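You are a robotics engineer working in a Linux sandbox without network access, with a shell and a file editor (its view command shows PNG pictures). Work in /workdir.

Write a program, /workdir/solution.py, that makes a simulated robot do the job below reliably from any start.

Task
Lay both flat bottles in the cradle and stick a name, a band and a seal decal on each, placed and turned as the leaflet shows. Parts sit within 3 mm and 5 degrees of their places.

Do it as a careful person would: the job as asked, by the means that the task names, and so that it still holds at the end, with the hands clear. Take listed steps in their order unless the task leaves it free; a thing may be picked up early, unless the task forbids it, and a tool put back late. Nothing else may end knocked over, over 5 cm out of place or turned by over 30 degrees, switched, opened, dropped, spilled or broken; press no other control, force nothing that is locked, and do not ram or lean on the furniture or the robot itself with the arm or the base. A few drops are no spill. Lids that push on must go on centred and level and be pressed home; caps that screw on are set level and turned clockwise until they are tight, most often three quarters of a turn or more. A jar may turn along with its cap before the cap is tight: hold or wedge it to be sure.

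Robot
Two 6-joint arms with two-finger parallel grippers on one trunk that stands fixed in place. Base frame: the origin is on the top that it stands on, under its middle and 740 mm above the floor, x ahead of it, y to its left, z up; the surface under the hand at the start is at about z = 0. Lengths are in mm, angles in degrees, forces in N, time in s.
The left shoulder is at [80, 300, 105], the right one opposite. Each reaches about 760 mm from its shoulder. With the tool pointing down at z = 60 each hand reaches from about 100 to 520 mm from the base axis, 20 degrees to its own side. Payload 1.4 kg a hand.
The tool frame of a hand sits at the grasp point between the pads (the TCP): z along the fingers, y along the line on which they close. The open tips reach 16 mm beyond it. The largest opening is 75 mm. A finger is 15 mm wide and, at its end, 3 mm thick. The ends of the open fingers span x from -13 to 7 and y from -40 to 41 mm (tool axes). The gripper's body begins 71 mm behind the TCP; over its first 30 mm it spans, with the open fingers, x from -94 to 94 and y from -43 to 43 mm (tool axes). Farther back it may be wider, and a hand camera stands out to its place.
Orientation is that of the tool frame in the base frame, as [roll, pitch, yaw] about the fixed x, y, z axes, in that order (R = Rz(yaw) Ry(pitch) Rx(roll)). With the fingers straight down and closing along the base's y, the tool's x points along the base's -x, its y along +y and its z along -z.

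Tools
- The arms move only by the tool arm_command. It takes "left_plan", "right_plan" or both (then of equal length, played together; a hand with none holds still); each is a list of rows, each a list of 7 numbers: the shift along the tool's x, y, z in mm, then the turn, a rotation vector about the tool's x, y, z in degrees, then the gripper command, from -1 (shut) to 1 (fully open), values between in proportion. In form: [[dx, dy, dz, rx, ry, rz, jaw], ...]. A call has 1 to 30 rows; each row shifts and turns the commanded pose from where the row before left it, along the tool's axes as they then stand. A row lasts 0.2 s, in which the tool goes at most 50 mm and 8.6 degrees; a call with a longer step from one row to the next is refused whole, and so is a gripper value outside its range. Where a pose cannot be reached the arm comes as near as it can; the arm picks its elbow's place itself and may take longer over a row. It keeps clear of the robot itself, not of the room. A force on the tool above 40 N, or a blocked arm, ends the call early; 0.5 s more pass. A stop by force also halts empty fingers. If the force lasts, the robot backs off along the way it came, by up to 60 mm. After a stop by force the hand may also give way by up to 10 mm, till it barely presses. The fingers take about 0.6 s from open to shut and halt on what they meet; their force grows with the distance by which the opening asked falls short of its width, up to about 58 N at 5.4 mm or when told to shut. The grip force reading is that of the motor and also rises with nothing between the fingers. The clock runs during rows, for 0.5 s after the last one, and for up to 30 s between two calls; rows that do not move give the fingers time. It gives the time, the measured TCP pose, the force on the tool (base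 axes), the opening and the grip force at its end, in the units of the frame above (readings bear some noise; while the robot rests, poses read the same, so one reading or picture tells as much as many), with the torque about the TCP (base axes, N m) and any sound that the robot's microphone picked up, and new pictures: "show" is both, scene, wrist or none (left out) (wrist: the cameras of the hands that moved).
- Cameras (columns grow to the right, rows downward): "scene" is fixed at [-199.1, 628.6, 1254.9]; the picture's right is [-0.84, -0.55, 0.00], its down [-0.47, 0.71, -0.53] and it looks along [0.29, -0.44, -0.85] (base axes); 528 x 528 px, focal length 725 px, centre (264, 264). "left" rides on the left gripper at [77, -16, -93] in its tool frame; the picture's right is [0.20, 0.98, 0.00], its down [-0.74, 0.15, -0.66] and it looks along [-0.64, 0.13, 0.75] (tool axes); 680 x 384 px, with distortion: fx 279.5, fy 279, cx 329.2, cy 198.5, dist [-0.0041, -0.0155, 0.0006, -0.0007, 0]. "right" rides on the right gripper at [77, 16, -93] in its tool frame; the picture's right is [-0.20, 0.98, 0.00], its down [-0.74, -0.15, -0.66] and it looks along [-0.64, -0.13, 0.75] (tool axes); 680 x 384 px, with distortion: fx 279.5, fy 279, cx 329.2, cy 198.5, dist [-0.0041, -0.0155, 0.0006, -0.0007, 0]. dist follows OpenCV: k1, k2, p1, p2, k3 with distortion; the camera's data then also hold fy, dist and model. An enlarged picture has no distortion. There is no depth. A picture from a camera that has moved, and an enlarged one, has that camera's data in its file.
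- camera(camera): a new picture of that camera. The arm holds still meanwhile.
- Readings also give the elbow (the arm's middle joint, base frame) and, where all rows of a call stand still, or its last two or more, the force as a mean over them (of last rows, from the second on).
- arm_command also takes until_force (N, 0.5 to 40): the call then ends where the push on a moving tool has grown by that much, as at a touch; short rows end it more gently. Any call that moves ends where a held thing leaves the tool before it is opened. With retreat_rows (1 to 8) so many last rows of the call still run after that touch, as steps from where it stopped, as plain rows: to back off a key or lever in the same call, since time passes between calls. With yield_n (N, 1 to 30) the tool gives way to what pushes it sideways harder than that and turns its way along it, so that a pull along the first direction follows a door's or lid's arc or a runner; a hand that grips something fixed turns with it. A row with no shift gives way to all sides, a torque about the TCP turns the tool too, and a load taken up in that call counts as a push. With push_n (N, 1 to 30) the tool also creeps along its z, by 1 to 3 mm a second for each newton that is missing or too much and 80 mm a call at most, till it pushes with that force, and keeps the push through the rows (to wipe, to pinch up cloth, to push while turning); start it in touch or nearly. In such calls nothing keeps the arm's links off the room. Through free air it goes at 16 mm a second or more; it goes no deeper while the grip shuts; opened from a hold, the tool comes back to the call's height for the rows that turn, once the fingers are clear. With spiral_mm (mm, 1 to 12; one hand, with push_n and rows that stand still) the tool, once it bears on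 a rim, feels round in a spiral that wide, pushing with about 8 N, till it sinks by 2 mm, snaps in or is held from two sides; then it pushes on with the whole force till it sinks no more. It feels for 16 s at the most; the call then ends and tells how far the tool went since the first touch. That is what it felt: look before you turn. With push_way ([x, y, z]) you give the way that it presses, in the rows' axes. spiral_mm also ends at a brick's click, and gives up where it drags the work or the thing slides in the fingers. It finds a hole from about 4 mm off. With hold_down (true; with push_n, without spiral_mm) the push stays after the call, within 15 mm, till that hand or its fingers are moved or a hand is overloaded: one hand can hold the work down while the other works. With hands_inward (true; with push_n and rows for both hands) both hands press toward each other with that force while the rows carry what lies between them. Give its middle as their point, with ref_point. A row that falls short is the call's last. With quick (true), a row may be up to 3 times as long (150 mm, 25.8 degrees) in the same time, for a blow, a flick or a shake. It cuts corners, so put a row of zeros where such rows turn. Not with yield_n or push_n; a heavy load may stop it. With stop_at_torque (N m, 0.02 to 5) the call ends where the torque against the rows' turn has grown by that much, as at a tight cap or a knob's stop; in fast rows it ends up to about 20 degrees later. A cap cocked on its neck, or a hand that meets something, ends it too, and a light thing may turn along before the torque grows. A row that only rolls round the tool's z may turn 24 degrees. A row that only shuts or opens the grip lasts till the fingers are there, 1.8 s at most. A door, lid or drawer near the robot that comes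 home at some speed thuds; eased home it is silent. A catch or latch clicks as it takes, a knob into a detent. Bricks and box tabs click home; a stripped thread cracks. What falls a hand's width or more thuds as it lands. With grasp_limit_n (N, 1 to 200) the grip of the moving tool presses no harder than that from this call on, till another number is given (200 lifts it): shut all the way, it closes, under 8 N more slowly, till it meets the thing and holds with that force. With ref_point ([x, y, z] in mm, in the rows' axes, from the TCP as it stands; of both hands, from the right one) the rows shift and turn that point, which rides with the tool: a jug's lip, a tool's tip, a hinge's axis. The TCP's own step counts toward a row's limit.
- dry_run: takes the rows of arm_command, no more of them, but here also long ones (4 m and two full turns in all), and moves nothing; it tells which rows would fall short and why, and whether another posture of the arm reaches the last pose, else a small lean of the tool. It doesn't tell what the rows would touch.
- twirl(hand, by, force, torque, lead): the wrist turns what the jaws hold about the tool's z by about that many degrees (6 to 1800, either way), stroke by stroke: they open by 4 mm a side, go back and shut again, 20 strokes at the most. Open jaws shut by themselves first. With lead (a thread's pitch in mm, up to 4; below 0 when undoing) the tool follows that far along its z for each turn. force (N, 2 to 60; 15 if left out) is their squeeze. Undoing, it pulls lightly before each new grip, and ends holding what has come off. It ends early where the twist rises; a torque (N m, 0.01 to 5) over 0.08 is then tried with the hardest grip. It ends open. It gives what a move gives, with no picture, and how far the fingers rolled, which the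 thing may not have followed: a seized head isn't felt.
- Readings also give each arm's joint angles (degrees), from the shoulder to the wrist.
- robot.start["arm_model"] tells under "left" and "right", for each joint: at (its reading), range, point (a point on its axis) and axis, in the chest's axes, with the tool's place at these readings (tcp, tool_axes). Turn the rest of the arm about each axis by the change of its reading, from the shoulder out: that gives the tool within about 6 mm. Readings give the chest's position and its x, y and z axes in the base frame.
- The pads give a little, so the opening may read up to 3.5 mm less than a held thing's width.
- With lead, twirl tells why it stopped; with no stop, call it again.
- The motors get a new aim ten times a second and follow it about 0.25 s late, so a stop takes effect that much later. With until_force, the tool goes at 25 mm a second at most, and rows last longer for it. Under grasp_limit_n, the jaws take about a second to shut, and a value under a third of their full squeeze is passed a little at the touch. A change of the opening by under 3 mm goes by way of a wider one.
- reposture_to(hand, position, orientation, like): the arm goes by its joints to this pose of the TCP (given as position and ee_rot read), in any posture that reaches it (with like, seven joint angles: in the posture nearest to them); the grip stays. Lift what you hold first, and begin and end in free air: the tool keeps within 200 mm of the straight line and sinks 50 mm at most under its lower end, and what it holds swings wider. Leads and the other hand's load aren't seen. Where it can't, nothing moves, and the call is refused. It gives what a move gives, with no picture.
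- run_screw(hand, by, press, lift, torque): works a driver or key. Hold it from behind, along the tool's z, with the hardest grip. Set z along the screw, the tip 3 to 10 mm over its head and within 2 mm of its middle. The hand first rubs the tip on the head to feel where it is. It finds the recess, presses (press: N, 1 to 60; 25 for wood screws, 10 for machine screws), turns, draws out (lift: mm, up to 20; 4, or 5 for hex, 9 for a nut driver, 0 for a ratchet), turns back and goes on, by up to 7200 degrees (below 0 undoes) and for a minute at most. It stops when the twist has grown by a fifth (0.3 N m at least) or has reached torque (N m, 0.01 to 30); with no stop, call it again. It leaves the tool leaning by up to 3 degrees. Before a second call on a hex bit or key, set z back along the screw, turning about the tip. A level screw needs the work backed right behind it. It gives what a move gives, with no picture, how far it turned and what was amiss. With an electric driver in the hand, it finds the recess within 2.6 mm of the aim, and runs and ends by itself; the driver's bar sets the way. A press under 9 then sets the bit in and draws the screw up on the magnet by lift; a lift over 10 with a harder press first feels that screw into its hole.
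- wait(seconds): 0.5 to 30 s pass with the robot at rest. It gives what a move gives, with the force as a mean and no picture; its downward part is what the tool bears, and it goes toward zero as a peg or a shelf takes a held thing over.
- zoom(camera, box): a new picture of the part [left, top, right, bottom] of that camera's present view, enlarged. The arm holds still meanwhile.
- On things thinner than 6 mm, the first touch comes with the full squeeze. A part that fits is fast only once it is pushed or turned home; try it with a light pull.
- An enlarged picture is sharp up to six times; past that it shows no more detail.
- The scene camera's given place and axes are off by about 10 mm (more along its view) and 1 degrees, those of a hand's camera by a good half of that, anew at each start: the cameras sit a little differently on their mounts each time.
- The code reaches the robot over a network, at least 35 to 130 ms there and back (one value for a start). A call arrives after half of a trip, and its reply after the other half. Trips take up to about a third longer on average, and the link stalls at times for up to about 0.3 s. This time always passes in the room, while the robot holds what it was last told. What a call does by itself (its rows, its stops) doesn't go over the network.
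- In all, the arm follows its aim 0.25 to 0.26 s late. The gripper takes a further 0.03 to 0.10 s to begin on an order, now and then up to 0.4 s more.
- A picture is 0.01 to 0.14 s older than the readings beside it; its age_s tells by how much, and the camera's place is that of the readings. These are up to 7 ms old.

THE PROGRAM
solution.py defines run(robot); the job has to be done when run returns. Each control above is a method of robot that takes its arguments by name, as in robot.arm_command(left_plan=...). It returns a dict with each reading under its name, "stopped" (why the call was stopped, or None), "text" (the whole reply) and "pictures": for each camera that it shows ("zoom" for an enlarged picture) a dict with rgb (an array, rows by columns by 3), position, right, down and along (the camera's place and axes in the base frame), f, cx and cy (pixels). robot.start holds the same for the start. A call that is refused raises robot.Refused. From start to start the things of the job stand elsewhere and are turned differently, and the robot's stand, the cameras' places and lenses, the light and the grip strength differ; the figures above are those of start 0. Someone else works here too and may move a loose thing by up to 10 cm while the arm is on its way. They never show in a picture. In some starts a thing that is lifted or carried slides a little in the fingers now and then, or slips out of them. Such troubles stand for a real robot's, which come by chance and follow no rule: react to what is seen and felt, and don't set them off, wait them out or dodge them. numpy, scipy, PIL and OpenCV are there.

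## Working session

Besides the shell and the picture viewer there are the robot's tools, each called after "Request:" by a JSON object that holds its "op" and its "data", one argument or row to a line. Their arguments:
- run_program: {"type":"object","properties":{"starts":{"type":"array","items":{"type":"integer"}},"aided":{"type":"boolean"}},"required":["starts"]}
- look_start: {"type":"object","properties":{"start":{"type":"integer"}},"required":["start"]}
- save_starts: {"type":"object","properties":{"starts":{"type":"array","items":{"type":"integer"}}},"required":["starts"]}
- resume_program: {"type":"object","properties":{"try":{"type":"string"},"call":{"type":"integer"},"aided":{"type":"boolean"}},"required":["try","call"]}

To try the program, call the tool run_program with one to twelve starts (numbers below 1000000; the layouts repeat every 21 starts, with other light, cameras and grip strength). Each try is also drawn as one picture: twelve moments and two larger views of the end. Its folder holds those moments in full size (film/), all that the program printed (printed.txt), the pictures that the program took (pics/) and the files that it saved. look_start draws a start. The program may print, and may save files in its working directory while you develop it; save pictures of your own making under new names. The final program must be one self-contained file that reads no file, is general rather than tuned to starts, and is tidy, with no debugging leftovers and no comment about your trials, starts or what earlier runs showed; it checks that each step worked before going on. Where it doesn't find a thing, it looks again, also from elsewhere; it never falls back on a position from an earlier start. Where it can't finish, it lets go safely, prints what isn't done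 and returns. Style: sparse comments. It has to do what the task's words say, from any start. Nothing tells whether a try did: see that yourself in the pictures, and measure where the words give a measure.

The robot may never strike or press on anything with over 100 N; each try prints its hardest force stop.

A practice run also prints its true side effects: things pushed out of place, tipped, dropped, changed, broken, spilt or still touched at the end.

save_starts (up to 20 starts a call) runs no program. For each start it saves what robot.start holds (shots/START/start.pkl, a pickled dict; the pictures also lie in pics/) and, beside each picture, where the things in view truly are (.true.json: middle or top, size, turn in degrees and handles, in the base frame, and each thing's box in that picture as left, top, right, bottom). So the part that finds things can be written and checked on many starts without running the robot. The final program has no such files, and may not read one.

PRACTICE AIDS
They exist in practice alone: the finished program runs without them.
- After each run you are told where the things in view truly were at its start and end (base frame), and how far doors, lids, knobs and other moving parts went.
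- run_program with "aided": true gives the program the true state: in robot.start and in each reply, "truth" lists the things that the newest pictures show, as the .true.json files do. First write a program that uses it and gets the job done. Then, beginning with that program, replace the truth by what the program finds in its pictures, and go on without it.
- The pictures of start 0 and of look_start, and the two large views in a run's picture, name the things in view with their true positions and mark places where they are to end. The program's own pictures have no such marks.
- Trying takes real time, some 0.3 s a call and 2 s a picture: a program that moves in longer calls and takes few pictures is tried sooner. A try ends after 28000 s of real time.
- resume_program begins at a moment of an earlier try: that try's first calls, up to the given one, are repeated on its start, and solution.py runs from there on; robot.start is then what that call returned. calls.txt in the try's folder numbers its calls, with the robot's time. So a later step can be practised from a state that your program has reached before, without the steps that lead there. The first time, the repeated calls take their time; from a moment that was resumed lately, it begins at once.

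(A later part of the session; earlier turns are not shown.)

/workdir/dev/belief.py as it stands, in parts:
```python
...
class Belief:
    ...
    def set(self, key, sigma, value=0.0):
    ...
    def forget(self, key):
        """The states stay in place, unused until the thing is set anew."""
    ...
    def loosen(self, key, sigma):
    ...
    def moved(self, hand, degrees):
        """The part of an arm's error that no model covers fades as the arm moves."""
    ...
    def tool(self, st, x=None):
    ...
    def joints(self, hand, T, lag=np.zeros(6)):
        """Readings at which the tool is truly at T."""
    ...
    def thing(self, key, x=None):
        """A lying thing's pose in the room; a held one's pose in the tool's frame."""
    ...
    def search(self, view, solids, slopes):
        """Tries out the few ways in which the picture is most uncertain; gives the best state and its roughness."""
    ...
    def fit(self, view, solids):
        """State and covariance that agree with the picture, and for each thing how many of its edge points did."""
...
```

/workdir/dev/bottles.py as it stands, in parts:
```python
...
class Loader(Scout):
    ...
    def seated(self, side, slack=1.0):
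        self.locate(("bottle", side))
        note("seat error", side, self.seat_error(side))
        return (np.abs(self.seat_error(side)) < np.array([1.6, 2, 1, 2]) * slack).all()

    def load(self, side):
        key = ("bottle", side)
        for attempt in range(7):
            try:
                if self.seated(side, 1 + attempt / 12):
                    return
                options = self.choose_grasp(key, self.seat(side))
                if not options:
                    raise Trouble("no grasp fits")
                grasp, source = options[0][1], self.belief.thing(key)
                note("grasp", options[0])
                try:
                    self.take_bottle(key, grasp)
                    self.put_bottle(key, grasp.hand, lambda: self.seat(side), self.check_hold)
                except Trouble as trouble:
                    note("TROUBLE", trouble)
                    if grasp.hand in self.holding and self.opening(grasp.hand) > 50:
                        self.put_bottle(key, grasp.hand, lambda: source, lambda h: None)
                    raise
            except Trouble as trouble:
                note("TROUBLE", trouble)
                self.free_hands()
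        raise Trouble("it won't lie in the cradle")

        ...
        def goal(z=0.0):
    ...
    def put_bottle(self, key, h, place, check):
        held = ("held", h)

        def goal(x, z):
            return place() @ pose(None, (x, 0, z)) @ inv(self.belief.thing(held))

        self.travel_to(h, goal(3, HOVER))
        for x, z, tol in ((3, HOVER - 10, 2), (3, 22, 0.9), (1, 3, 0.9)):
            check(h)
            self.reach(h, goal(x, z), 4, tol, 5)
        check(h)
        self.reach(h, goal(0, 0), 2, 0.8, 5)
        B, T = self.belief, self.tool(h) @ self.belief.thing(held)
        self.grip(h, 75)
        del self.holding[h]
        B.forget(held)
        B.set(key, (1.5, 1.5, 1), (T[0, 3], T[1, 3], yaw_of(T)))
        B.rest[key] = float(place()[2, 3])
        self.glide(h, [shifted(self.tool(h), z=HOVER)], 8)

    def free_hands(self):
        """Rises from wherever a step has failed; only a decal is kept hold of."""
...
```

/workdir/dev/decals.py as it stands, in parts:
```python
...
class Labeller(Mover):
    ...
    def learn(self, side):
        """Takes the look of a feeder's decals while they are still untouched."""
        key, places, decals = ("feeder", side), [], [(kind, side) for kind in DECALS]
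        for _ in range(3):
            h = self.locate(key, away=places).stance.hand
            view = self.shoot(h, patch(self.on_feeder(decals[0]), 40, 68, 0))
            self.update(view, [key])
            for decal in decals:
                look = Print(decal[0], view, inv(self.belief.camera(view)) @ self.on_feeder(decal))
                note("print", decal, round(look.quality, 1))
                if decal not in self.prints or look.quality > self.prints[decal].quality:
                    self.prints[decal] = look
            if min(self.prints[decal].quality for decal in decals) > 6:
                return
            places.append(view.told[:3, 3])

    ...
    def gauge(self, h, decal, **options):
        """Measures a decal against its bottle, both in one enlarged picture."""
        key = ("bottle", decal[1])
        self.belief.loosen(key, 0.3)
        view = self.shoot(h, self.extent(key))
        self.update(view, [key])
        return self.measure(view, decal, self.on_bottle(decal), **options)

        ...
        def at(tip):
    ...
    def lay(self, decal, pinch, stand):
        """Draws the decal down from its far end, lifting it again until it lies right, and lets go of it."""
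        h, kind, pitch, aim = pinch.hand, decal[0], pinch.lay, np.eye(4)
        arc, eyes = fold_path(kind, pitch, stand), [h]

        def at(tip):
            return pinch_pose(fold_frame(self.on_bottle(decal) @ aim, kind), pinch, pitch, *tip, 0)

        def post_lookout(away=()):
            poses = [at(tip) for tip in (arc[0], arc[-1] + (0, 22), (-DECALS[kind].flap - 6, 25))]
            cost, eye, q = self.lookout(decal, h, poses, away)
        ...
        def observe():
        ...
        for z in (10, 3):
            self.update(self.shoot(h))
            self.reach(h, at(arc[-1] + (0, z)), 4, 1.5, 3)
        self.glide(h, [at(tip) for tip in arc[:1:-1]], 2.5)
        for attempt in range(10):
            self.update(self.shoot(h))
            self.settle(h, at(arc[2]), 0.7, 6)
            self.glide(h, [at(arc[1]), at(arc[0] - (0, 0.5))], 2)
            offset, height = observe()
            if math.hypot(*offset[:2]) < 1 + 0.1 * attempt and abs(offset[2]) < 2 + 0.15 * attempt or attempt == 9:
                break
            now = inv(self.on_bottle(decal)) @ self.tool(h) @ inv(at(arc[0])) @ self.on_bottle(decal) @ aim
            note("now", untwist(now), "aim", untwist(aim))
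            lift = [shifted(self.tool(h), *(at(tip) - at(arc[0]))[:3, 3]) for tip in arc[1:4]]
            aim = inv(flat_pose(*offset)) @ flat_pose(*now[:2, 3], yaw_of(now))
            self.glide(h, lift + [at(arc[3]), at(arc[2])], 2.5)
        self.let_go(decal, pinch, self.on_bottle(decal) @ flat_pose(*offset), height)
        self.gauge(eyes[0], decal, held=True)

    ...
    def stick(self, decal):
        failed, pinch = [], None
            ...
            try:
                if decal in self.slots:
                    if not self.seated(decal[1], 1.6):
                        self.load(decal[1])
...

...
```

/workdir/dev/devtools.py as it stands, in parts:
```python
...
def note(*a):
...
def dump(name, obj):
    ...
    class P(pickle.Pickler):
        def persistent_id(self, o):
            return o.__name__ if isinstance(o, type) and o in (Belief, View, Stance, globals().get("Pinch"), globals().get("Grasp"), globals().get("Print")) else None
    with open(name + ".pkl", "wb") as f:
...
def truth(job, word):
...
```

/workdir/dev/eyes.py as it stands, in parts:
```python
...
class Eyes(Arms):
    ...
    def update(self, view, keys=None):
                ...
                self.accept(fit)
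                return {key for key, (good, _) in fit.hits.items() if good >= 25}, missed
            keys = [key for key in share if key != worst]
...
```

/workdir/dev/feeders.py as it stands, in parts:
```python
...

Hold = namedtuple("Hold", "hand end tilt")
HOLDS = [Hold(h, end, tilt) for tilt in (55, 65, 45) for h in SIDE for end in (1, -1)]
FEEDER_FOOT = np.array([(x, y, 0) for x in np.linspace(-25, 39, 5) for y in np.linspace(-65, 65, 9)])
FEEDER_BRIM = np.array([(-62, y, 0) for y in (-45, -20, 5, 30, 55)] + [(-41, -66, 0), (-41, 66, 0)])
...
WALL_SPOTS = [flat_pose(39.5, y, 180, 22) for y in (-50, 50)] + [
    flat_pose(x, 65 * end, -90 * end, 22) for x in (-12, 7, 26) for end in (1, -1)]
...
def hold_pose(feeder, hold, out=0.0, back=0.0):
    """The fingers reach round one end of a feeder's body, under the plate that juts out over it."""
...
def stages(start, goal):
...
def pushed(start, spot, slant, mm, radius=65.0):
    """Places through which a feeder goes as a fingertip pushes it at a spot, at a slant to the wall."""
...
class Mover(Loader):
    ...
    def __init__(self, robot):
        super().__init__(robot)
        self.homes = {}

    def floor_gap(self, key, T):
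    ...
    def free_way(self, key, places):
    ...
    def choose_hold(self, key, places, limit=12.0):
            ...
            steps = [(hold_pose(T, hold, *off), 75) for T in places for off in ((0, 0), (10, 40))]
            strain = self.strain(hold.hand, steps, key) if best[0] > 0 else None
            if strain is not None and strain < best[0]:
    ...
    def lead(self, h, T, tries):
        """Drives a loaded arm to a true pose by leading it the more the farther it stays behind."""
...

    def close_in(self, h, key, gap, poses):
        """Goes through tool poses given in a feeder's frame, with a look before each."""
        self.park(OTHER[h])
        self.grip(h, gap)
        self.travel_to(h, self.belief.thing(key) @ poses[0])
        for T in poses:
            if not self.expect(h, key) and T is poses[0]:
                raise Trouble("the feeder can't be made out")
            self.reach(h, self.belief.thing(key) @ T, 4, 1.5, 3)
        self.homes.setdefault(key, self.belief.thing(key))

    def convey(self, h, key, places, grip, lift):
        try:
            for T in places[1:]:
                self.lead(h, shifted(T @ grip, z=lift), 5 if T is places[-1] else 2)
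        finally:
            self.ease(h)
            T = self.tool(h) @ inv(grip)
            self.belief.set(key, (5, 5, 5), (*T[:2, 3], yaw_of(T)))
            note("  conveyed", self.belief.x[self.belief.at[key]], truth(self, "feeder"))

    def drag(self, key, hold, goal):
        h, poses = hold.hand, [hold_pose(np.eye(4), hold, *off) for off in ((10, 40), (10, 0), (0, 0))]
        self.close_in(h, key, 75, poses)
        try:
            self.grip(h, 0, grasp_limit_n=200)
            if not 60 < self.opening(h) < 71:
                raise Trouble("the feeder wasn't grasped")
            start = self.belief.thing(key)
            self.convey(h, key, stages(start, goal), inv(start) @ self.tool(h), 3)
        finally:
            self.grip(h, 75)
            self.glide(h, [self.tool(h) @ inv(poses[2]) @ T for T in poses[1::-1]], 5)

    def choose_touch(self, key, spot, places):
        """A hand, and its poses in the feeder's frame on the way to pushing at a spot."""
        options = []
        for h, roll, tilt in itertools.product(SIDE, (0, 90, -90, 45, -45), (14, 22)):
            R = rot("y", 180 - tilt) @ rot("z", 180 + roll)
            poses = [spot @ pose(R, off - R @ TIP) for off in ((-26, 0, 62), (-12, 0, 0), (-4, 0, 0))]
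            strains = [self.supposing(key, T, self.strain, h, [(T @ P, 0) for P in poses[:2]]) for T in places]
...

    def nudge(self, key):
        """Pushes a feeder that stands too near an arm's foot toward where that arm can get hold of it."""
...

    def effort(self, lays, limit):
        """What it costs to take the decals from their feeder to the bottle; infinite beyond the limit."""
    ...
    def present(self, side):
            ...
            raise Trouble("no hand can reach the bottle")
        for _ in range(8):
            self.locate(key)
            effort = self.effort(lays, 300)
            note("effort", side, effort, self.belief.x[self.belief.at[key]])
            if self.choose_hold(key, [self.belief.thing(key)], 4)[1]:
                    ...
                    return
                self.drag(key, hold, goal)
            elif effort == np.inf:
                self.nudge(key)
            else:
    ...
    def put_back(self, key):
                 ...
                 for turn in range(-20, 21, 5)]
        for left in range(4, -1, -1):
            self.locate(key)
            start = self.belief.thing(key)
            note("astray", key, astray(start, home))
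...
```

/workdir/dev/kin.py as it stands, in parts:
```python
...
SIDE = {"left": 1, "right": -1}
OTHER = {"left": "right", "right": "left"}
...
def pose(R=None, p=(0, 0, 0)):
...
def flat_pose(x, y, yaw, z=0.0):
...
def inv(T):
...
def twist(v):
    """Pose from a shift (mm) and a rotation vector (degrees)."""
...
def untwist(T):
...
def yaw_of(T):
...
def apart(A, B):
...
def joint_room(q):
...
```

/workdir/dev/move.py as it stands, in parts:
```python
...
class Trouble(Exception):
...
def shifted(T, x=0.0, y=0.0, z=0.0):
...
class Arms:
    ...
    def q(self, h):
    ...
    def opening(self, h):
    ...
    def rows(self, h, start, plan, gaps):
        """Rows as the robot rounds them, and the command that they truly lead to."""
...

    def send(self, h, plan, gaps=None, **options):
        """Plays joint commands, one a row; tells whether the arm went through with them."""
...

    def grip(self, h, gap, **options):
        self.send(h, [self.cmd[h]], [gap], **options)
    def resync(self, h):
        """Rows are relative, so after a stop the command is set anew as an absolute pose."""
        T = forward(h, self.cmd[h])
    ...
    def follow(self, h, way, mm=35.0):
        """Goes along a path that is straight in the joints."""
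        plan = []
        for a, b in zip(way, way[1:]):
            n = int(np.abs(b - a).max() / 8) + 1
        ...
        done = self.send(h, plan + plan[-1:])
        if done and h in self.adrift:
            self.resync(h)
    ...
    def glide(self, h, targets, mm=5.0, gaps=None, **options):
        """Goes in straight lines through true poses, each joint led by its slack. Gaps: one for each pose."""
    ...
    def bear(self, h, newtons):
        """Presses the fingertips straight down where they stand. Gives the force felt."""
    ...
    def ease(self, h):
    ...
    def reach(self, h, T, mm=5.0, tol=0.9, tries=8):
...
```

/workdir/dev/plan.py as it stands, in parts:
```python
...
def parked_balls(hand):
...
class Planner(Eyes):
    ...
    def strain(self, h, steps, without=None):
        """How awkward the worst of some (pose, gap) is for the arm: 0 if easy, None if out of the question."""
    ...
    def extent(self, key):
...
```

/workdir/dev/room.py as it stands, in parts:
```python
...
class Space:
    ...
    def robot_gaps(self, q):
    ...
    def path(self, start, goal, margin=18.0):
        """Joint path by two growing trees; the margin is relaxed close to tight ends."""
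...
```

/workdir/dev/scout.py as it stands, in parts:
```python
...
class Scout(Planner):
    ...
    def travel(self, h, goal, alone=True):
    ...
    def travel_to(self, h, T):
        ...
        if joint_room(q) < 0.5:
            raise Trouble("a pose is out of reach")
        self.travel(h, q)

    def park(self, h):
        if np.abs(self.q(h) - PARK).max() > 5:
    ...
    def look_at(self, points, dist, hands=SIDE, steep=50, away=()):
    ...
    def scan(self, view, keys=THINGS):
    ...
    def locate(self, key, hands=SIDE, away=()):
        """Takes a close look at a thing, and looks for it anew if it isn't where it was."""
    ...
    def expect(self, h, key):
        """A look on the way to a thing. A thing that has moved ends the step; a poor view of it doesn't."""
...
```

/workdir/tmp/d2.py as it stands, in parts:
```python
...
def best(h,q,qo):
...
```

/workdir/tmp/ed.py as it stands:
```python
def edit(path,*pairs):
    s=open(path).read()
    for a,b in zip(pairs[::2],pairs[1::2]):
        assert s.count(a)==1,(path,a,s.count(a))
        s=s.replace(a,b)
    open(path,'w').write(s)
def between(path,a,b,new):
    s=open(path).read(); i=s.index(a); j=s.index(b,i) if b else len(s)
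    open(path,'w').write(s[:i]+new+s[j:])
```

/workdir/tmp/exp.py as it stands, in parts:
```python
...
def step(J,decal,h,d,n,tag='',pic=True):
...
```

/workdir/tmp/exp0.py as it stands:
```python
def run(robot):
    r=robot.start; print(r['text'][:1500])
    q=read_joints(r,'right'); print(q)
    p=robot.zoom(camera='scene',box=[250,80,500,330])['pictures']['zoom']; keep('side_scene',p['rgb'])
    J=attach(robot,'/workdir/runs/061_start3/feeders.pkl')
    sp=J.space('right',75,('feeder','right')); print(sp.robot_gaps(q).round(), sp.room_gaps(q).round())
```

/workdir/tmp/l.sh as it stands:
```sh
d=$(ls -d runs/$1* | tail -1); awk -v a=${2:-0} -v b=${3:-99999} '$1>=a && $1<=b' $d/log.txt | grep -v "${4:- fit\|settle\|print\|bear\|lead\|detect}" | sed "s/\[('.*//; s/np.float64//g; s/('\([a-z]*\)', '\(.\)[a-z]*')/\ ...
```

```bash
cd /workdir && cp -r dev dev_bak1 && cat > tmp/e1.py <<'EOF'
import sys; sys.path.insert(0,'tmp')
from ed import *
# ---- move
between('dev/move.py','    def send(self','    def grip(self','''    def divided(self, h, a, b, mm):
        """Joint commands from a to b, in steps that fit into a row."""
        for n in itertools.count(int(np.abs(b - a).max() / 8) + 1):
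            qs = [a + (b - a) * k / n for k in range(1, n + 1)]
            steps = np.array(self.rows(h, a, qs, [0] * n)[0])
            if np.linalg.norm(steps[:, :3], axis=1).max() < mm and np.linalg.norm(steps[:, 3:6], axis=1).max() < 8.2:
                return qs

    def send(self, h, way, gaps=None, mm=35.0, **options):
        """Plays joint commands, at least one row for each; tells whether the arm went through with them."""
        legs = zip([self.cmd[h], *way], way, [self.gap[h]] * len(way) if gaps is None else gaps)
        plan, gaps = zip(*[(q, gap) for a, b, gap in legs for q in self.divided(h, a, b, mm)])
        before, done = self.q(h), True
        for k in range(0, len(plan), 30):
            rows, self.cmd[h] = self.rows(h, self.cmd[h], plan[k:k + 30], gaps[k:k + 30])
            self.reply = self.robot.arm_command(**{h + "_plan": rows}, **options)
            self.gap[h] = gaps[k + len(rows) - 1]
            if self.reply["stopped"] or "out of reach" in self.reply["text"]:
                note("stopped:", self.reply["stopped"] or self.reply["text"].split("out of reach")[-1][40:150].replace("\\n", " "))
                self.cmd[h], done = self.q(h), False
                self.adrift.add(h)
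                break
        self.belief.moved(h, np.abs(self.q(h) - before).max())
        return done

''')
between('dev/move.py','        plan = []\n        for a, b in zip(way','        if done and h in','''        done = self.send(h, way[1:] + way[-1:], mm=mm)
''')
edit('dev/move.py','"""Rows are relative, so after a stop the command is set anew as an absolute pose."""','"""Rows are relative, so stops and rounding lead the command astray; this sets it anew as an absolute pose."""')
edit('dev/scout.py','''            raise Trouble("a pose is out of reach")
        self.travel(h, q)
''','''            raise Trouble("a pose is out of reach")
        self.travel(h, q)
        self.resync(h)
''')
# ---- bottles
edit('dev/bottles.py','np.array([1.6, 2, 1, 2]) * slack','np.array([2, 2, 1, 2]) * slack',
 'if self.seated(side, 1 + attempt / 12):','if self.seated(side, 0.9 + attempt / 15):',
 '''        self.reach(h, goal(0, 0), 2, 0.8, 5)
''','''        self.reach(h, goal(0, 0), 2, 0.8, 5)
        self.glide(h, [goal(-1.5, 0)], 1)
''')
edit('dev/decals.py','self.belief.loosen(key, 0.3)','self.belief.loosen(key, (2.0, 0.4, 0.4))',
 'if not self.seated(decal[1], 1.6):','if not self.seated(decal[1], 2.5):',
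 'h, kind, pitch, aim = pinch.hand, decal[0], pinch.lay, np.eye(4)','h, kind, pitch, aim, trail = pinch.hand, decal[0], pinch.lay, np.eye(4), np.zeros(6)',
 '''            offset, height = observe()
''','''            for _ in range(3):
                if self.bear(h, 5) > 3:
                    break
            self.ease(h)
            offset, height = observe()
''',
 '''            aim = inv(flat_pose(*offset)) @ flat_pose(*now[:2, 3], yaw_of(now))
''','''            now = flat_pose(*now[:2, 3], yaw_of(now), np.clip(now[2, 3] + 0.5, -4, 2))
            trail = (trail + untwist(inv(aim) @ now) * (1, 1, 0, 0, 0, 1)) / 2
            aim = inv(flat_pose(*offset)) @ now @ twist(-trail)
''')
EOF
python tmp/e1.py; sed -n '/def glide/,/def settle/p' dev/move.py | head -5; sh tmp/l.sh 061_start11 140 325 " fit\|settle\|print\|bear\|detect" | head -120
```

```text
    def glide(self, h, targets, mm=5.0, gaps=None, **options):
        """Goes in straight lines through true poses, each joint led by its slack. Gaps: one for each pose."""
        A, at, cmd, plan = self.tool(h), self.q(h), self.cmd[h], []
        for T in targets:
            v = untwist(inv(A) @ T)
140 CHECKPOINT bottles 140 t 239.3
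142 effort left 46.45004336246973 [283.13 284.77 16.37]
142 better place 11.194371496804905 Hold(hand='left', end=1, tilt=55) (array([310. , 284.77]), 0.0)
156 lead [13.6 0.4 3. 0. -0. -5.5] [ 0.1 -0.9 0.3 -0.6 -0.5 0.1] [0.2, 1.1, 0.2]
157 lead [ 6.3 -2.5 3.2 -1. -0.1 -1.2] [ 1.2 0.6 -0.6 0.6 -1.2 -0.1] [-6.9, 4.4, -0.6]
158 lead [16.9 -3.3 3.2 -1.3 -0. -5.1] [ 1.5 0.9 -1. 1.2 -2.5 0.3] [-5.8, 5.0, -0.8]
159 lead [ 5.5 -4.5 3.2 -1.1 -0. 0.5] [ 2.2 1.2 -0.1 1.5 -3.7 1.4] [-7.3, 9.9, 1.6]
160 lead [17.2 -4.4 2.6 -1.2 -0.2 -4.5] [ 2.4 1.2 -0. 1.4 -5.2 2.3] [-7.4, 10.5, 1.9]
161 lead [ 7.6 0.1 2.1 -0.3 -1.4 -0.8] [ 2.9 1.9 -0.3 1.5 -5.9 1.6] [-7.8, 11.7, 2.5]
162 lead [ 3.5 1.4 2.3 -0.2 -0.6 1. ] [ 2.4 1.5 -0.5 1.3 -6.6 2.2] [-8.3, 9.8, 1.8]
163 lead [ 3.1 1.1 2.1 -0.1 -0.7 1. ] [ 2. 1.1 -0.5 0.9 -7.2 2.7] [-5.9, 7.6, 1.9]
164 conveyed [304.75 285.4 -1.16] 
168 effort left 7.08 [304.42 285.24 -1. ]
168 better place -22.92 None False
170 effort right inf [ 184.64 -183.09 -9.61]
170 nudge right [ 26. -65.] 23.852818766242564 -3.0296438306574274 [ 193.16 -169.56] 0.08584993537376294
179 lead [12.7 16.2 0.4 -0.3 0.1 5.2] [ 0.3 -0.8 0.2 -0.4 -0.2 0.8] [0.4, 0.1, -0.2]
180 lead [-0.3 12.7 1.4 0.7 -0.2 5. ] [ 0.5 0.4 -0.4 -0.6 -0.9 0.3] [-0.9, -1.3, -0.6]
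181 lead [ 1.7 13.9 2.4 1.4 1.3 5.7] [ 0.3 0.2 -0.2 1.5 -1.7 -0.8] [1.0, -3.5, -0.4]
182 lead [-4.7 7.2 0.4 1.3 1.2 0.6] [ 1.3 0.6 0.1 2.2 -2.6 -0.3] [0.6, -3.3, -1.1]
183 lead [-6.6 5. 0.3 1.4 1.4 -0.1] [ 1.3 0.6 0.7 3.2 -3.5 -0.1] [0.8, -8.1, 1.2]
184 lead [-6. 4.8 0.4 1.3 1.3 -0.1] [ 1.3 0.6 1.2 4.2 -4.4 0.1] [2.5, -8.5, 1.4]
185 lead [-5.9 4.5 0.2 1.2 1.2 -0.1] [ 1.3 0.5 1.7 5.1 -5.2 0.2] [3.1, -11.2, 2.4]
187 conveyed [ 201.1 -176.1 -0.14] 
190 effort right inf [ 186.15 -182.61 -9.16]
190 nudge right [ 26. -65.] 23.35739884961599 -3.481345820986917 [ 194.56 -169.02] 0.5330387019351537
197 lead [12.1 15.6 -0.1 0. 0.1 5. ] [ 0.1 -0.5 0.4 -0.4 -0.3 0.4] [1.0, 0.5, 0.7]
198 lead [-0.7 12.8 3.5 1.1 0.2 4.4] [ 0.6 0.7 -0.6 0.2 -1.2 0.2] [-2.1, -2.6, 0.2]
199 lead [ 7.6 21.3 5.6 3.7 -0. 5.7] [ 1.1 0.7 -0.3 1.2 -4.6 -0.4] [-1.6, -5.8, -0.2]
200 lead [-8.4 3.9 -1.1 0.1 1.6 0.7] [ 1.3 0.4 0.2 2.4 -4.2 -0. ] [-0.9, -8.7, 0.3]
201 lead [-7.9 3.8 -1. 0.3 1.6 0.1] [ 1.8 -0. 0.9 3.5 -4.1 0.5] [0.2, -11.7, 2.6]
202 lead [-7.8 4.1 -0.9 0.9 1.5 -0.1] [ 1.8 -0.2 1.7 4.4 -4.5 0.7] [2.8, -12.9, 2.1]
203 lead [-7.5 4.1 -0.9 1.1 1.6 0.3] [ 1.8 0.1 2.2 5.5 -5.1 0.4] [3.4, -14.5, 5.6]
205 conveyed [ 205.46 -175.38 -0.13] 
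208 effort right inf [ 188.84 -181.99 -8.28]
208 nudge right [ 26. -65.] 25.321222566699035 -1.4576614609583203 [ 197.04 -168.27] 1.4123476874018306
215 lead [11.5 16.2 -0.4 0.3 0.2 5. ] [ 0. -0.1 0.3 -0.7 -0.2 0.2] [-0.2, -1.2, -0.1]
216 lead [-0.9 12.7 4.5 1.2 0. 3.9] [ 0.4 0.5 -0.5 0.1 -1.3 0.1] [-1.8, -2.2, 0.3]
217 lead [ 8.6 21.1 5.4 3.7 -0.2 5.2] [ 0.8 0.5 -0.1 0.8 -4.8 -0.1] [-1.3, -7.8, 0.2]
218 lead [-7.9 3.4 -1.5 0.3 1.9 0.7] [ 1. 0.8 0.2 2. -4.6 -0.1] [-2.6, -8.3, 1.8]
219 lead [-7.6 3.1 -1.5 0.2 1.7 0.4] [ 1.5 0.8 0.6 3.1 -4.3 0.2] [-0.6, -12.1, 2.7]
220 lead [-7.1 3. -1.2 0.3 1.4 0.2] [ 1.8 0.6 1.2 4. -4.2 0.4] [0.4, -10.4, 2.5]
221 lead [-6.8 3.1 -1.3 0.5 1.3 0.3] [ 2.1 0.5 1.7 4.8 -4.2 0.4] [2.9, -12.2, 3.1]
223 conveyed [ 206.98 -173.72 0.54] 
226 effort right inf [ 189.87 -181.14 -8.2 ]
226 nudge right [ 26. -65.] 24.133806160400283 -2.6973940308464037 [ 198.05 -167.41] 1.4983906284683377
233 lead [12.4 16.2 0.8 0.1 -0.1 5.1] [ 0.3 0.5 0.4 -0.5 -0.4 0.1] [-1.1, -0.6, 1.7]
234 lead [ 1. 12.3 5.1 0.7 -0.8 3.8] [ 0.7 0.3 -0.4 -0.1 -1.4 0.5] [-1.2, -1.1, -0.3]
235 lead [ 7.8 21.4 6. 3.6 -0.1 5.3] [ 1.1 0. -0. 0.9 -4.8 0.2] [-1.3, -5.3, -0.4]
236 lead [-9.2 4. -1.8 0.2 2.1 1.2] [ 1.3 0.4 0.3 2.2 -4.4 0. ] [-0.6, -8.9, 0.3]
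237 lead [-8.6 3.7 -1.8 0.4 2. 0.4] [ 1.9 0.5 0.8 3.4 -4.2 0.3] [0.3, -8.4, 0.4]
238 lead [-8.2 3.8 -1.4 1. 1.8 -0. ] [ 1.8 0.7 1.5 4.5 -4.7 0.4] [0.2, -13.3, 4.1]
239 lead [-7.7 3.7 -1.3 0.9 1.7 0. ] [ 1.8 0.8 2.2 5.5 -5.1 0.4] [3.1, -13.3, 5.5]
241 conveyed [ 208.39 -173.29 0.9 ] 
244 effort right inf [ 191.85 -180.08 -8.04]
244 nudge right [ 26. -65.] 24.01441593531628 -2.9128671928383056 [ 199.99 -166.33] 1.6520383461809403
252 lead [12.3 15.9 -0.3 0.5 0.2 5.8] [ 0.1 -0.1 0.1 -0.4 -0.2 0.1] [-0.4, -1.2, 0.9]
253 lead [ 0.9 12.5 3.8 0.9 -0.5 3.9] [ 0.7 0.4 -0.6 -0.3 -1.2 0.3] [0.3, -3.5, -0.1]
254 lead [ 6.2 21.7 4.9 3.8 0.3 5.3] [ 1. 0.4 -0. 0.7 -4.7 -0. ] [-2.3, -6.9, -0.3]
255 lead [-8.3 3.9 -0.7 0.3 2.5 0.6] [ 1.5 1. -0.1 2.5 -4.3 0.4] [-1.6, -11.2, 2.2]
256 lead [-8.1 4. -0.8 0.7 1.8 -0.1] [ 1.8 0.8 0.6 3.6 -4.6 0.8] [-0.2, -11.7, 2.3]
257 lead [-7.5 4.4 -0.4 1.1 1.3 -0. ] [ 1.7 0.5 1.4 4.6 -5.3 0.7] [2.3, -11.9, 1.8]
258 lead [-7.2 4.2 -0.4 1.1 1.3 -0.1] [ 1.7 0.3 2.1 5.4 -6. 0.7] [3.2, -11.3, 3.5]
260 conveyed [ 210.38 -172.03 0.77] 
263 effort right inf [ 199.09 -180.11 -7.77]
263 nudge right [ 26. -65.] 29 3.2946309404699434 [ 207.17 -166.31] 1.9262530754782439
270 lead [12.6 15.4 0.2 -0. -0.4 5. ] [ 0. -0.5 0.3 -0.5 -0.2 0.2] [-0.3, -0.2, -0.3]
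271 lead [ 1. 10.6 2.7 0.7 -0.1 3.3] [ 0.5 0.4 -0.5 -0.4 -0.9 0.4] [-0.9, 0.2, 0.4]
272 lead [ 6.2 11.9 -0. 0.5 0.6 5.5] [ 0.7 0.6 -0.3 0.2 -1.1 0. ] [-0.8, -2.7, 0.2]
273 lead [-3.7 2.2 1.5 0.7 0.8 0.3] [ 0.6 0.5 -0.3 1.2 -1.5 -0.2] [-1.5, -3.0, 0.3]
274 lead [-3.8 1.7 1.3 0.5 0.5 0.2] [ 0.4 0.2 -0. 2.1 -1.8 -0.5] [1.5, -1.5, -1.0]
275 lead [-3.8 1.7 1.1 0.5 0.5 0.1] [ 0.3 -0.2 0.2 2.8 -2.1 -0.6] [1.3, -2.0, -1.4]
276 lead [-4.1 2. 0.7 0.4 0.6 0.2] [ 0.2 -0.4 0.4 3.6 -2.3 -0.7] [3.3, -2.0, -2.3]
278 conveyed [ 212.04 -168.59 1.7 ] 
283 effort right inf [ 192.31 -179.35 -7.92]
283 nudge right [ 26. -65.] 23.319829699833278 -3.6227639734474195 [ 200.42 -165.58] 1.7758051468202156
290 lead [12.4 16.3 0.1 0.4 0.1 5.4] [ 0.3 -0.4 0.2 -0.4 -0.2 0.5] [0.3, -1.0, 0.1]
291 lead [-0.3 12.5 3.4 1.1 -0.2 3.9] [ 0.6 0.4 -0.4 -0.2 -1.3 0.4] [-0.5, -1.5, 0.3]
292 lead [ 7.2 21.6 4.6 3.4 0.2 5.4] [ 1.4 0.3 0. 0.6 -4.5 0.3] [-1.0, -5.9, 0.6]
293 lead [-8.7 4. -0.2 -0. 2.1 1.5] [ 1.4 0.7 -0.1 2.4 -3.9 0.2] [-0.2, -7.2, 1.2]
294 lead [-8.7 4.2 -0.4 0.9 1.7 0.2] [ 1.5 0.5 0.5 3.7 -4.3 0.2] [0.0, -10.2, 2.6]
295 lead [-8.2 4.2 -0.2 0.9 1.5 0.1] [ 1.6 0.1 1.2 5. -4.8 0.2] [1.9, -9.3, 2.7]
296 lead [-7.8 4. -0.2 0.8 1.4 0.1] [ 1.8 -0.2 1.9 6.1 -5.2 0.3] [4.3, -10.1, 1.6]
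298 conveyed [ 210.79 -172.16 1.2 ] 
301 effort right inf [ 193.73 -178.61 -7.54]
301 nudge left [-12. 65.] 23 -3.2066138232281816 [ 185.71 -192.44] 2.1530280427621475
311 lead [-12.1 -15.7 -0.9 0.3 -0. 4.7] [ 0.2 1.1 -0. -0.6 -0.2 0.5] [-0.6, 0.4, 0.1]
312 lead [-3.9 -6.9 3.4 -0.7 0.5 2. ] [ 0.8 0.8 -0.2 -1.2 -0. 0.9] [-0.9, 0.7, -1.0]
313 lead [-12.3 -15. 3.9 -1.5 0.3 4.8] [ 1.1 0.6 -0.3 -2.1 -0.8 1.6] [1.6, 3.6, 1.0]
314 lead [ -4.2 -14.6 9.7 -3.7 1. 1.3] [ 1.5 -0.2 0. -4.8 -2.4 1.7] [2.5, 2.7, 0.3]
315 lead [ -1.8 -14.2 10.4 -3.5 0.2 -0.2] [ 1.7 -0.7 -0.4 -7. -3.9 2.4] [3.0, 6.8, 2.0]
316 lead [ -1.5 -13.7 9.8 -3.3 -0.1 -0.9] [ 1.9 -1. -1. -9. -5.2 2.4] [4.2, 6.1, -0.7]
317 lead [ -1.3 -12.8 9.6 -3.1 -0.1 -1. ] [ 2.1 -1.2 -1.7 -10.7 -6.5 2.2] [4.2, 8.2, -1.0]
319 conveyed [ 186.83 -175.89 2.67] 
321 CHECKPOINT feeders 321 t 568.4
323 seat error left [ 0.42 0.26 0. -0.07]
```

```bash
cd /workdir && cat > tmp/shares.py <<'EOF'
import re,sys,glob,ast,collections,numpy as np
S=collections.defaultdict(list)
for f in sorted(sum([glob.glob('runs/%s*/log.txt'%p) for p in sys.argv[1:]],[])):
    for l in open(f):
        m=re.search(r'fit (\{.*\}) ([\d.]+)',l)
        if m:
            for k,(g,t) in ast.literal_eval(m.group(1)).items():
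                if t>=50: S[k[0]].append(g/t)
for k,v in S.items(): print(k,len(v),np.histogram(v,np.arange(0,1.01,0.1))[0])
EOF
python tmp/shares.py 061
```

```text
cradle 578 [ 11  14  39  92  68  70 100 103  63  18]
feeder 633 [ 18  13   2   9   3  21  45  68 231 223]
bottle 893 [  0   0   0   0   2  23  38 113 261 456]
held 147 [  2   0   0   0   0   1   0   1  17 126]
```

```bash
cd /workdir && cat > tmp/e2.py <<'EOF'
import sys; sys.path.insert(0,'tmp')
from ed import *
edit('dev/eyes.py','return {key for key, (good, _) in fit.hits.items() if good >= 25}, missed',
 'return {key for key, (good, tried) in fit.hits.items() if good >= max(25, tried / 2)}, missed')
edit('dev/feeders.py','        self.homes = {}\n','        self.homes, self.failed = {}, []\n',
 'strain = self.strain(hold.hand, steps, key) if best[0] > 0 else None',
 'strain = self.strain(hold.hand, steps, key) if best[0] > 0 and self.failed.count((key, hold)) < 2 else None')
between('dev/feeders.py','    def close_in(','    def choose_touch(','''    def close_in(self, h, key, gap, poses):
        """Goes through tool poses given in a feeder's frame, with a look before each."""
        self.park(OTHER[h])
        self.grip(h, gap)
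        self.travel_to(h, self.belief.thing(key) @ poses[0])
        if not self.expect(h, key):
            raise Trouble("the feeder can't be made out")
        self.reach(h, self.belief.thing(key) @ poses[0], 4, 1.5, 3)
        for k in range(1, len(poses)):
            feeder = self.belief.thing(key)
            try:
                self.expect(h, key)
                if self.reach(h, self.belief.thing(key) @ poses[k], 4, 1.5, 3) > 5:
                    raise Trouble("the hand doesn't get to the feeder")
            except Trouble:
                self.glide(h, [feeder @ T for T in poses[k - 1::-1]], 5)
                raise
        self.homes.setdefault(key, self.belief.thing(key))

    def convey(self, h, key, places, grip, flex, lift):
        """The arm bends under the load, so the hand is led on beyond each place by `flex`."""
        way = (places[-1] @ grip - places[0] @ grip)[:3, 3]
        ahead = way * flex / max(np.linalg.norm(way), 10) + (0, 0, lift)
        try:
            for T in places[1:]:
                self.lead(h, shifted(T @ grip, *ahead), 5 if T is places[-1] else 2)
        finally:
            self.ease(h)
            T = self.tool(h) @ inv(grip)
            self.belief.set(key, (5, 5, 5), (*T[:2, 3], yaw_of(T)))
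            note("  conveyed", self.belief.x[self.belief.at[key]], truth(self, "feeder"))

    def drag(self, key, hold, goal):
        h, poses = hold.hand, [hold_pose(np.eye(4), hold, *off) for off in ((10, 40), (10, 0), (0, 0))]
        self.close_in(h, key, 75, poses)
        try:
            self.grip(h, 0, grasp_limit_n=200)
            if not 60 < self.opening(h) < 71:
                raise Trouble("the feeder wasn't grasped")
            start = self.belief.thing(key)
            self.convey(h, key, stages(start, goal), inv(start) @ self.tool(h), 4, 3)
        finally:
            self.grip(h, 75)
            self.glide(h, [self.tool(h) @ inv(poses[2]) @ T for T in poses[1::-1]], 5)

    def nudge(self, key, push, places, poses):
        h, start = push.hand, self.belief.thing(key)
        self.close_in(h, key, 0, poses[:2])
        try:
            places = [self.belief.thing(key) @ inv(start) @ T for T in places]
            self.convey(h, key, places, poses[2], 11 + 7 * self.failed.count((key, push)), 0)
        finally:
            self.glide(h, [self.tool(h) @ inv(poses[2]) @ T for T in poses[1::-1]], 5)

    def slide(self, step, key, how, *arguments):
        """Drags or pushes a feeder, finds it anew, and notes the ways that don't move it."""
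        before = self.belief.thing(key)
        try:
            step(key, how, *arguments)
        except Trouble as trouble:
            note("TROUBLE", trouble)
            self.free_hands()
        view = self.look_at(self.extent(key), 240, steep=40)
        self.belief.forget(key)
        self.scan(view, [key])
        self.locate(key)
        note("slid", how, np.array(apart(before, self.belief.thing(key))), self.belief.x[self.belief.at[key]], truth(self, "feeder"))
        if sum(apart(before, self.belief.thing(key))) < 7:
            self.failed.append((key, how))

''')
between('dev/feeders.py','    def nudge(self, key):','    def effort(','''    def choose_push(self, key):
        """How to push a feeder that stands too near an arm's foot toward where that arm can get hold of it."""
        start, hold = self.belief.thing(key), Hold(key[1], SIDE[key[1]], 65)
        space, plans = self.space(hold.hand, 75, key, parked_balls(OTHER[hold.hand])), []
        spots = [n for n, spot in enumerate(WALL_SPOTS) if self.choose_touch(key, spot, [start])
                 and sum(self.failed.count((key, Push(h, n))) for h in SIDE) < 3]

        def elbow_room(T):
            qs = [self.belief.joints(hold.hand, hold_pose(T, hold, *off)) for off in ((0, 0), (10, 40))]
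            return min([32] + [space.robot_gaps(q).min() if joint_room(q) > -60 else -99 for q in qs])

        def pushes(T):
            ways = [(n, pushed(T, WALL_SPOTS[n], slant, mm)) for n in spots for slant in (-25, 0, 25) for mm in (16, 32)]
            return [(n, places) for n, places in ways if self.free_way(key, places)]

        for n, places in pushes(start):
            ends = [elbow_room(more[-1]) - len(more) - 3 for _, more in pushes(places[-1])]
            plans.append((max(ends + [elbow_room(places[-1])]) - len(places), n, places))
        for gain, n, places in sorted(plans, key=lambda p: -p[0]):
            touch = gain > elbow_room(start) - 5 and self.choose_touch(key, WALL_SPOTS[n], places[-1:] + [start])
            if touch:
                note("nudge", touch[0], WALL_SPOTS[n][:2, 3], gain, elbow_room(start), places[-1][:2, 3], yaw_of(places[-1]))
                return Push(touch[0], n), places, touch[1]
        raise Trouble("no hand can get at the feeder")

''')
edit('dev/feeders.py','Hold = namedtuple("Hold", "hand end tilt")\n','Hold = namedtuple("Hold", "hand end tilt")\nPush = namedtuple("Push", "hand spot")\n',
'''        for _ in range(8):
            self.locate(key)
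            effort''','''        self.locate(key)
        for _ in range(10):
            effort''',
'''                self.drag(key, hold, goal)
            elif effort == np.inf:
                self.nudge(key)''','''                self.slide(self.drag, key, hold, goal)
            elif effort == np.inf:
                self.slide(self.nudge, key, *self.choose_push(key))''',
'''        for left in range(4, -1, -1):
            self.locate(key)
''','''        self.locate(key)
        for left in range(5, -1, -1):
''',
'''                        self.drag(key, hold, goal)
                        break''','''                        self.slide(self.drag, key, hold, goal)
                        break''')
edit('dev/devtools.py','globals().get("Print"))','globals().get("Print"), globals().get("Hold"), globals().get("Push"))')
EOF
python tmp/e2.py; cp tmp/whole.py tmp/exp0.py; sh go.sh; grep -n "failed" dev/decals.py | head
```

```text
239:    def fetch(self, decal, failed):
240:        """Picks a decal up, if possible in a way that hasn't failed yet."""
242:        lays = [(least + 25 * failed.count(pinch[:3]), extra + 25 * failed.count(pinch[:3]), pinch)
249:        failed.append(pinch[:3])
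255:        failed, pinch = [], None
261:                    pinch, stand = self.fetch(decal, failed)
```

Request:
{"op": "run_program", "data": {
  "starts": [11,3,2],
  "aided": true
}}

```text
start 11: the program ran to its end; ended at 1570 s after 938 calls; force stops 0; side effects: none; picture: runs/075_start11/film.png
truly, at the start (base frame, mm): flat red bottle middle [135.0, 467.0, 17.0], turned -93.0 degrees; band decal middle [240.0, 317.0, 75.0], turned 17.0 degrees; name decal middle [257.0, 280.0, 75.0], turned -73.0 degrees; blue seal decal middle [265.0, 235.0, 75.0], turned 17.0 degrees; flat red bottle middle [297.0, -353.0, 17.0], turned -57.0 degrees; band decal middle [163.0, -134.0, 75.0], turned -9.0 degrees; name decal middle [163.0, -175.0, 75.0], turned -99.0 degrees; green seal decal middle [149.0, -219.0, 75.0], turned -9.0 degrees; decal feeder middle [289.0, 286.0, 38.0], turned -73.0 degrees; name decal carton middle [560.0, -290.0, 35.0], turned -87.0 degrees; decal feeder middle [194.0, -183.0, 38.0], turned -99.0 degrees; seal decal carton middle [550.0, -465.0, 35.0], turned -95.0 degrees; decal squeegee middle [315.0, 40.0, 30.0], turned -90.0 degrees; leaflet middle [488.0, 77.0, 133.0], turned -86.0 degrees
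truly, at the end (base frame, mm): flat red bottle middle [168.0, 109.0, 43.0], turned -90.0 degrees; band decal middle [101.0, 108.0, 60.0], turned -90.0 degrees; name decal middle [146.0, 109.0, 60.0], turned -91.0 degrees; blue seal decal middle [198.0, 108.0, 60.0], turned -91.0 degrees; flat red bottle middle [168.0, -27.0, 43.0], turned -90.0 degrees; band decal middle [101.0, -28.0, 60.0], turned -90.0 degrees; name decal middle [149.0, -27.0, 60.0], turned -91.0 degrees; green seal decal middle [199.0, -27.0, 60.0], turned -90.0 degrees; decal feeder middle [289.0, 291.0, 38.0], turned -72.0 degrees; seal decal carton middle [550.0, -465.0, 35.0], turned -95.0 degrees; decal feeder middle [200.0, -185.0, 38.0], turned -90.0 degrees; orange roller middle [295.0, -868.0, 20.0], turned 0.0 degrees
[]

start 3: the program ran to its end; ended at 1657 s after 1030 calls; force stops 0; side effects: none; picture: runs/075_start3/film.png
truly, at the start (base frame, mm): flat red bottle middle [280.0, 294.0, 17.0], turned -98.0 degrees; band decal middle [129.0, 201.0, 75.0], turned 9.0 degrees; name decal middle [142.0, 161.0, 75.0], turned -81.0 degrees; blue seal decal middle [143.0, 116.0, 75.0], turned 9.0 degrees; flat red bottle middle [299.0, -386.0, 17.0], turned -103.0 degrees; band decal middle [274.0, -153.0, 75.0], turned -24.0 degrees; name decal middle [263.0, -193.0, 75.0], turned -114.0 degrees; green seal decal middle [239.0, -231.0, 75.0], turned -24.0 degrees; decal feeder middle [291.0, -209.0, 38.0], turned -114.0 degrees; name decal carton middle [560.0, -390.0, 35.0], turned -87.0 degrees; decal feeder middle [174.0, 163.0, 38.0], turned -81.0 degrees; decal squeegee middle [315.0, -60.0, 30.0], turned -90.0 degrees; leaflet middle [502.0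, -46.0, 133.0], turned -86.0 degrees; seal decal carton middle [550.0, -565.0, 35.0], turned -95.0 degrees
truly, at the end (base frame, mm): flat red bottle middle [167.0, 9.0, 43.0], turned -90.0 degrees; band decal middle [99.0, 9.0, 60.0], turned -90.0 degrees; name decal middle [147.0, 9.0, 60.0], turned -90.0 degrees; blue seal decal middle [197.0, 8.0, 60.0], turned -90.0 degrees; flat red bottle middle [172.0, -127.0, 43.0], turned -90.0 degrees; band decal middle [104.0, -127.0, 60.0], turned -90.0 degrees; name decal middle [152.0, -127.0, 60.0], turned -90.0 degrees; green seal decal middle [201.0, -119.0, 60.0], turned -91.0 degrees; decal feeder middle [289.0, -208.0, 38.0], turned -114.0 degrees; seal decal carton middle [550.0, -565.0, 35.0], turned -95.0 degrees; name decal carton middle [560.0, -390.0, 35.0], turned -87.0 degrees; decal feeder middle [186.0, 158.0, 38.0], turned -91.0 degrees
967 TROUBLE the feeder doesn't slide
["the right seal isn't in its place"]

start 2: the program ran to its end; ended at 2925 s after 2253 calls; force stops 0; side effects: none; picture: runs/075_start2/film.png
truly, at the start (base frame, mm): flat red bottle middle [293.0, 352.0, 17.0], turned -77.0 degrees; band decal middle [187.0, 242.0, 75.0], turned -37.0 degrees; name decal middle [167.0, 205.0, 75.0], turned -127.0 degrees; blue seal decal middle [135.0, 173.0, 75.0], turned -37.0 degrees; flat red bottle middle [167.0, -470.0, 17.0], turned -74.0 degrees; band decal middle [208.0, -270.0, 75.0], turned 14.0 degrees; name decal middle [224.0, -308.0, 75.0], turned -76.0 degrees; green seal decal middle [229.0, -353.0, 75.0], turned 14.0 degrees; decal feeder middle [256.0, -303.0, 38.0], turned -76.0 degrees; name decal carton middle [560.0, -390.0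, 35.0], turned -87.0 degrees; decal feeder middle [191.0, 183.0, 38.0], turned -127.0 degrees; leaflet middle [488.0, -57.0, 133.0], turned -86.0 degrees; seal decal carton middle [550.0, -565.0, 35.0], turned -95.0 degrees
truly, at the end (base frame, mm): flat red bottle middle [176.0, 9.0, 43.0], turned -90.0 degrees; blue seal decal middle [207.0, 8.0, 60.0], turned -91.0 degrees; flat red bottle middle [80.0, -446.0, 17.0], turned -73.0 degrees; band decal middle [210.0, -271.0, 75.0], turned 13.0 degrees; name decal middle [225.0, -309.0, 75.0], turned -77.0 degrees; green seal decal middle [230.0, -354.0, 75.0], turned 13.0 degrees; decal feeder middle [257.0, -305.0, 38.0], turned -77.0 degrees; seal decal carton middle [550.0, -565.0, 35.0], turned -95.0 degrees; name decal carton middle [560.0, -390.0, 35.0], turned -87.0 degrees; decal feeder middle [187.0, 185.0, 38.0], turned -127.0 degrees
m was stopped
1826 TROUBLE the right arm was stopped
1826 TROUBLE the right arm was stopped
1844 TROUBLE the right arm was stopped
1844 TROUBLE the right arm was stopped
1857 TROUBLE the right arm was stopped
1857 TROUBLE the right arm was stopped
1875 TROUBLE the right arm was stopped
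1875 TROUBLE the right arm was stopped
1878 TROUBLE ('seal', 'right') it won't lie in the cradle
1891 TROUBLE the right arm was stopped
1891 TROUBLE the right arm was stopped
1905 TROUBLE the right arm was stopped
1905 TROUBLE the right arm was stopped
1923 TROUBLE the right arm was stopped
1923 TROUBLE the right arm was stopped
1934 TROUBLE the right arm was stopped
1934 TROUBLE the right arm was stopped
1944 TROUBLE the right arm was stopped
1944 TROUBLE the right arm was stopped
1955 TROUBLE the right arm was stopped
1955 TROUBLE the right arm was stopped
1969 TROUBLE the right arm was stopped
1969 TROUBLE the right arm was stopped
1970 TROUBLE ('seal', 'right') it won't lie in the cradle
1983 TROUBLE the right arm was stopped
1983 TROUBLE the right arm was stopped
2001 TROUBLE the right arm was stopped
2001 TROUBLE the right arm was stopped
2012 TROUBLE the right arm was stopped
2012 TROUBLE the right arm was stopped
2023 TROUBLE the right arm was stopped
2023 TROUBLE the right arm was stopped
2024 TROUBLE the right arm was stopped on its way
2036 TROUBLE the right arm was stopped
2036 TROUBLE the right arm was stopped
2049 TROUBLE the right arm was stopped
2049 TROUBLE the right arm was stopped
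2050 TROUBLE ('seal', 'right') it won't lie in the cradle
2061 TROUBLE the right arm was stopped
2061 TROUBLE the right arm was stopped
2074 TROUBLE the right arm was stopped
2074 TROUBLE the right arm was stopped
2093 TROUBLE the right arm was stopped
2093 TROUBLE the right arm was stopped
2105 TROUBLE the right arm was stopped
2105 TROUBLE the right arm was stopped
2118 TROUBLE the right arm was stopped
2118 TROUBLE the right arm was stopped
2129 TROUBLE the right arm was stopped
2129 TROUBLE the right arm was stopped
2147 TROUBLE the right arm was stopped
2147 TROUBLE the right arm was stopped
2147 TROUBLE ('seal', 'right') it won't lie in the cradle
2148 TROUBLE ('seal', 'right') the right arm was stopped on its way
Trouble with the right seal: it didn't get onto the bottle
["the left bottle isn't seated in the cradle", "the right bottle isn't seated in the cradle", "the right name isn't in its place", "the right band isn't in its place", "the right seal isn't in its place"]
```

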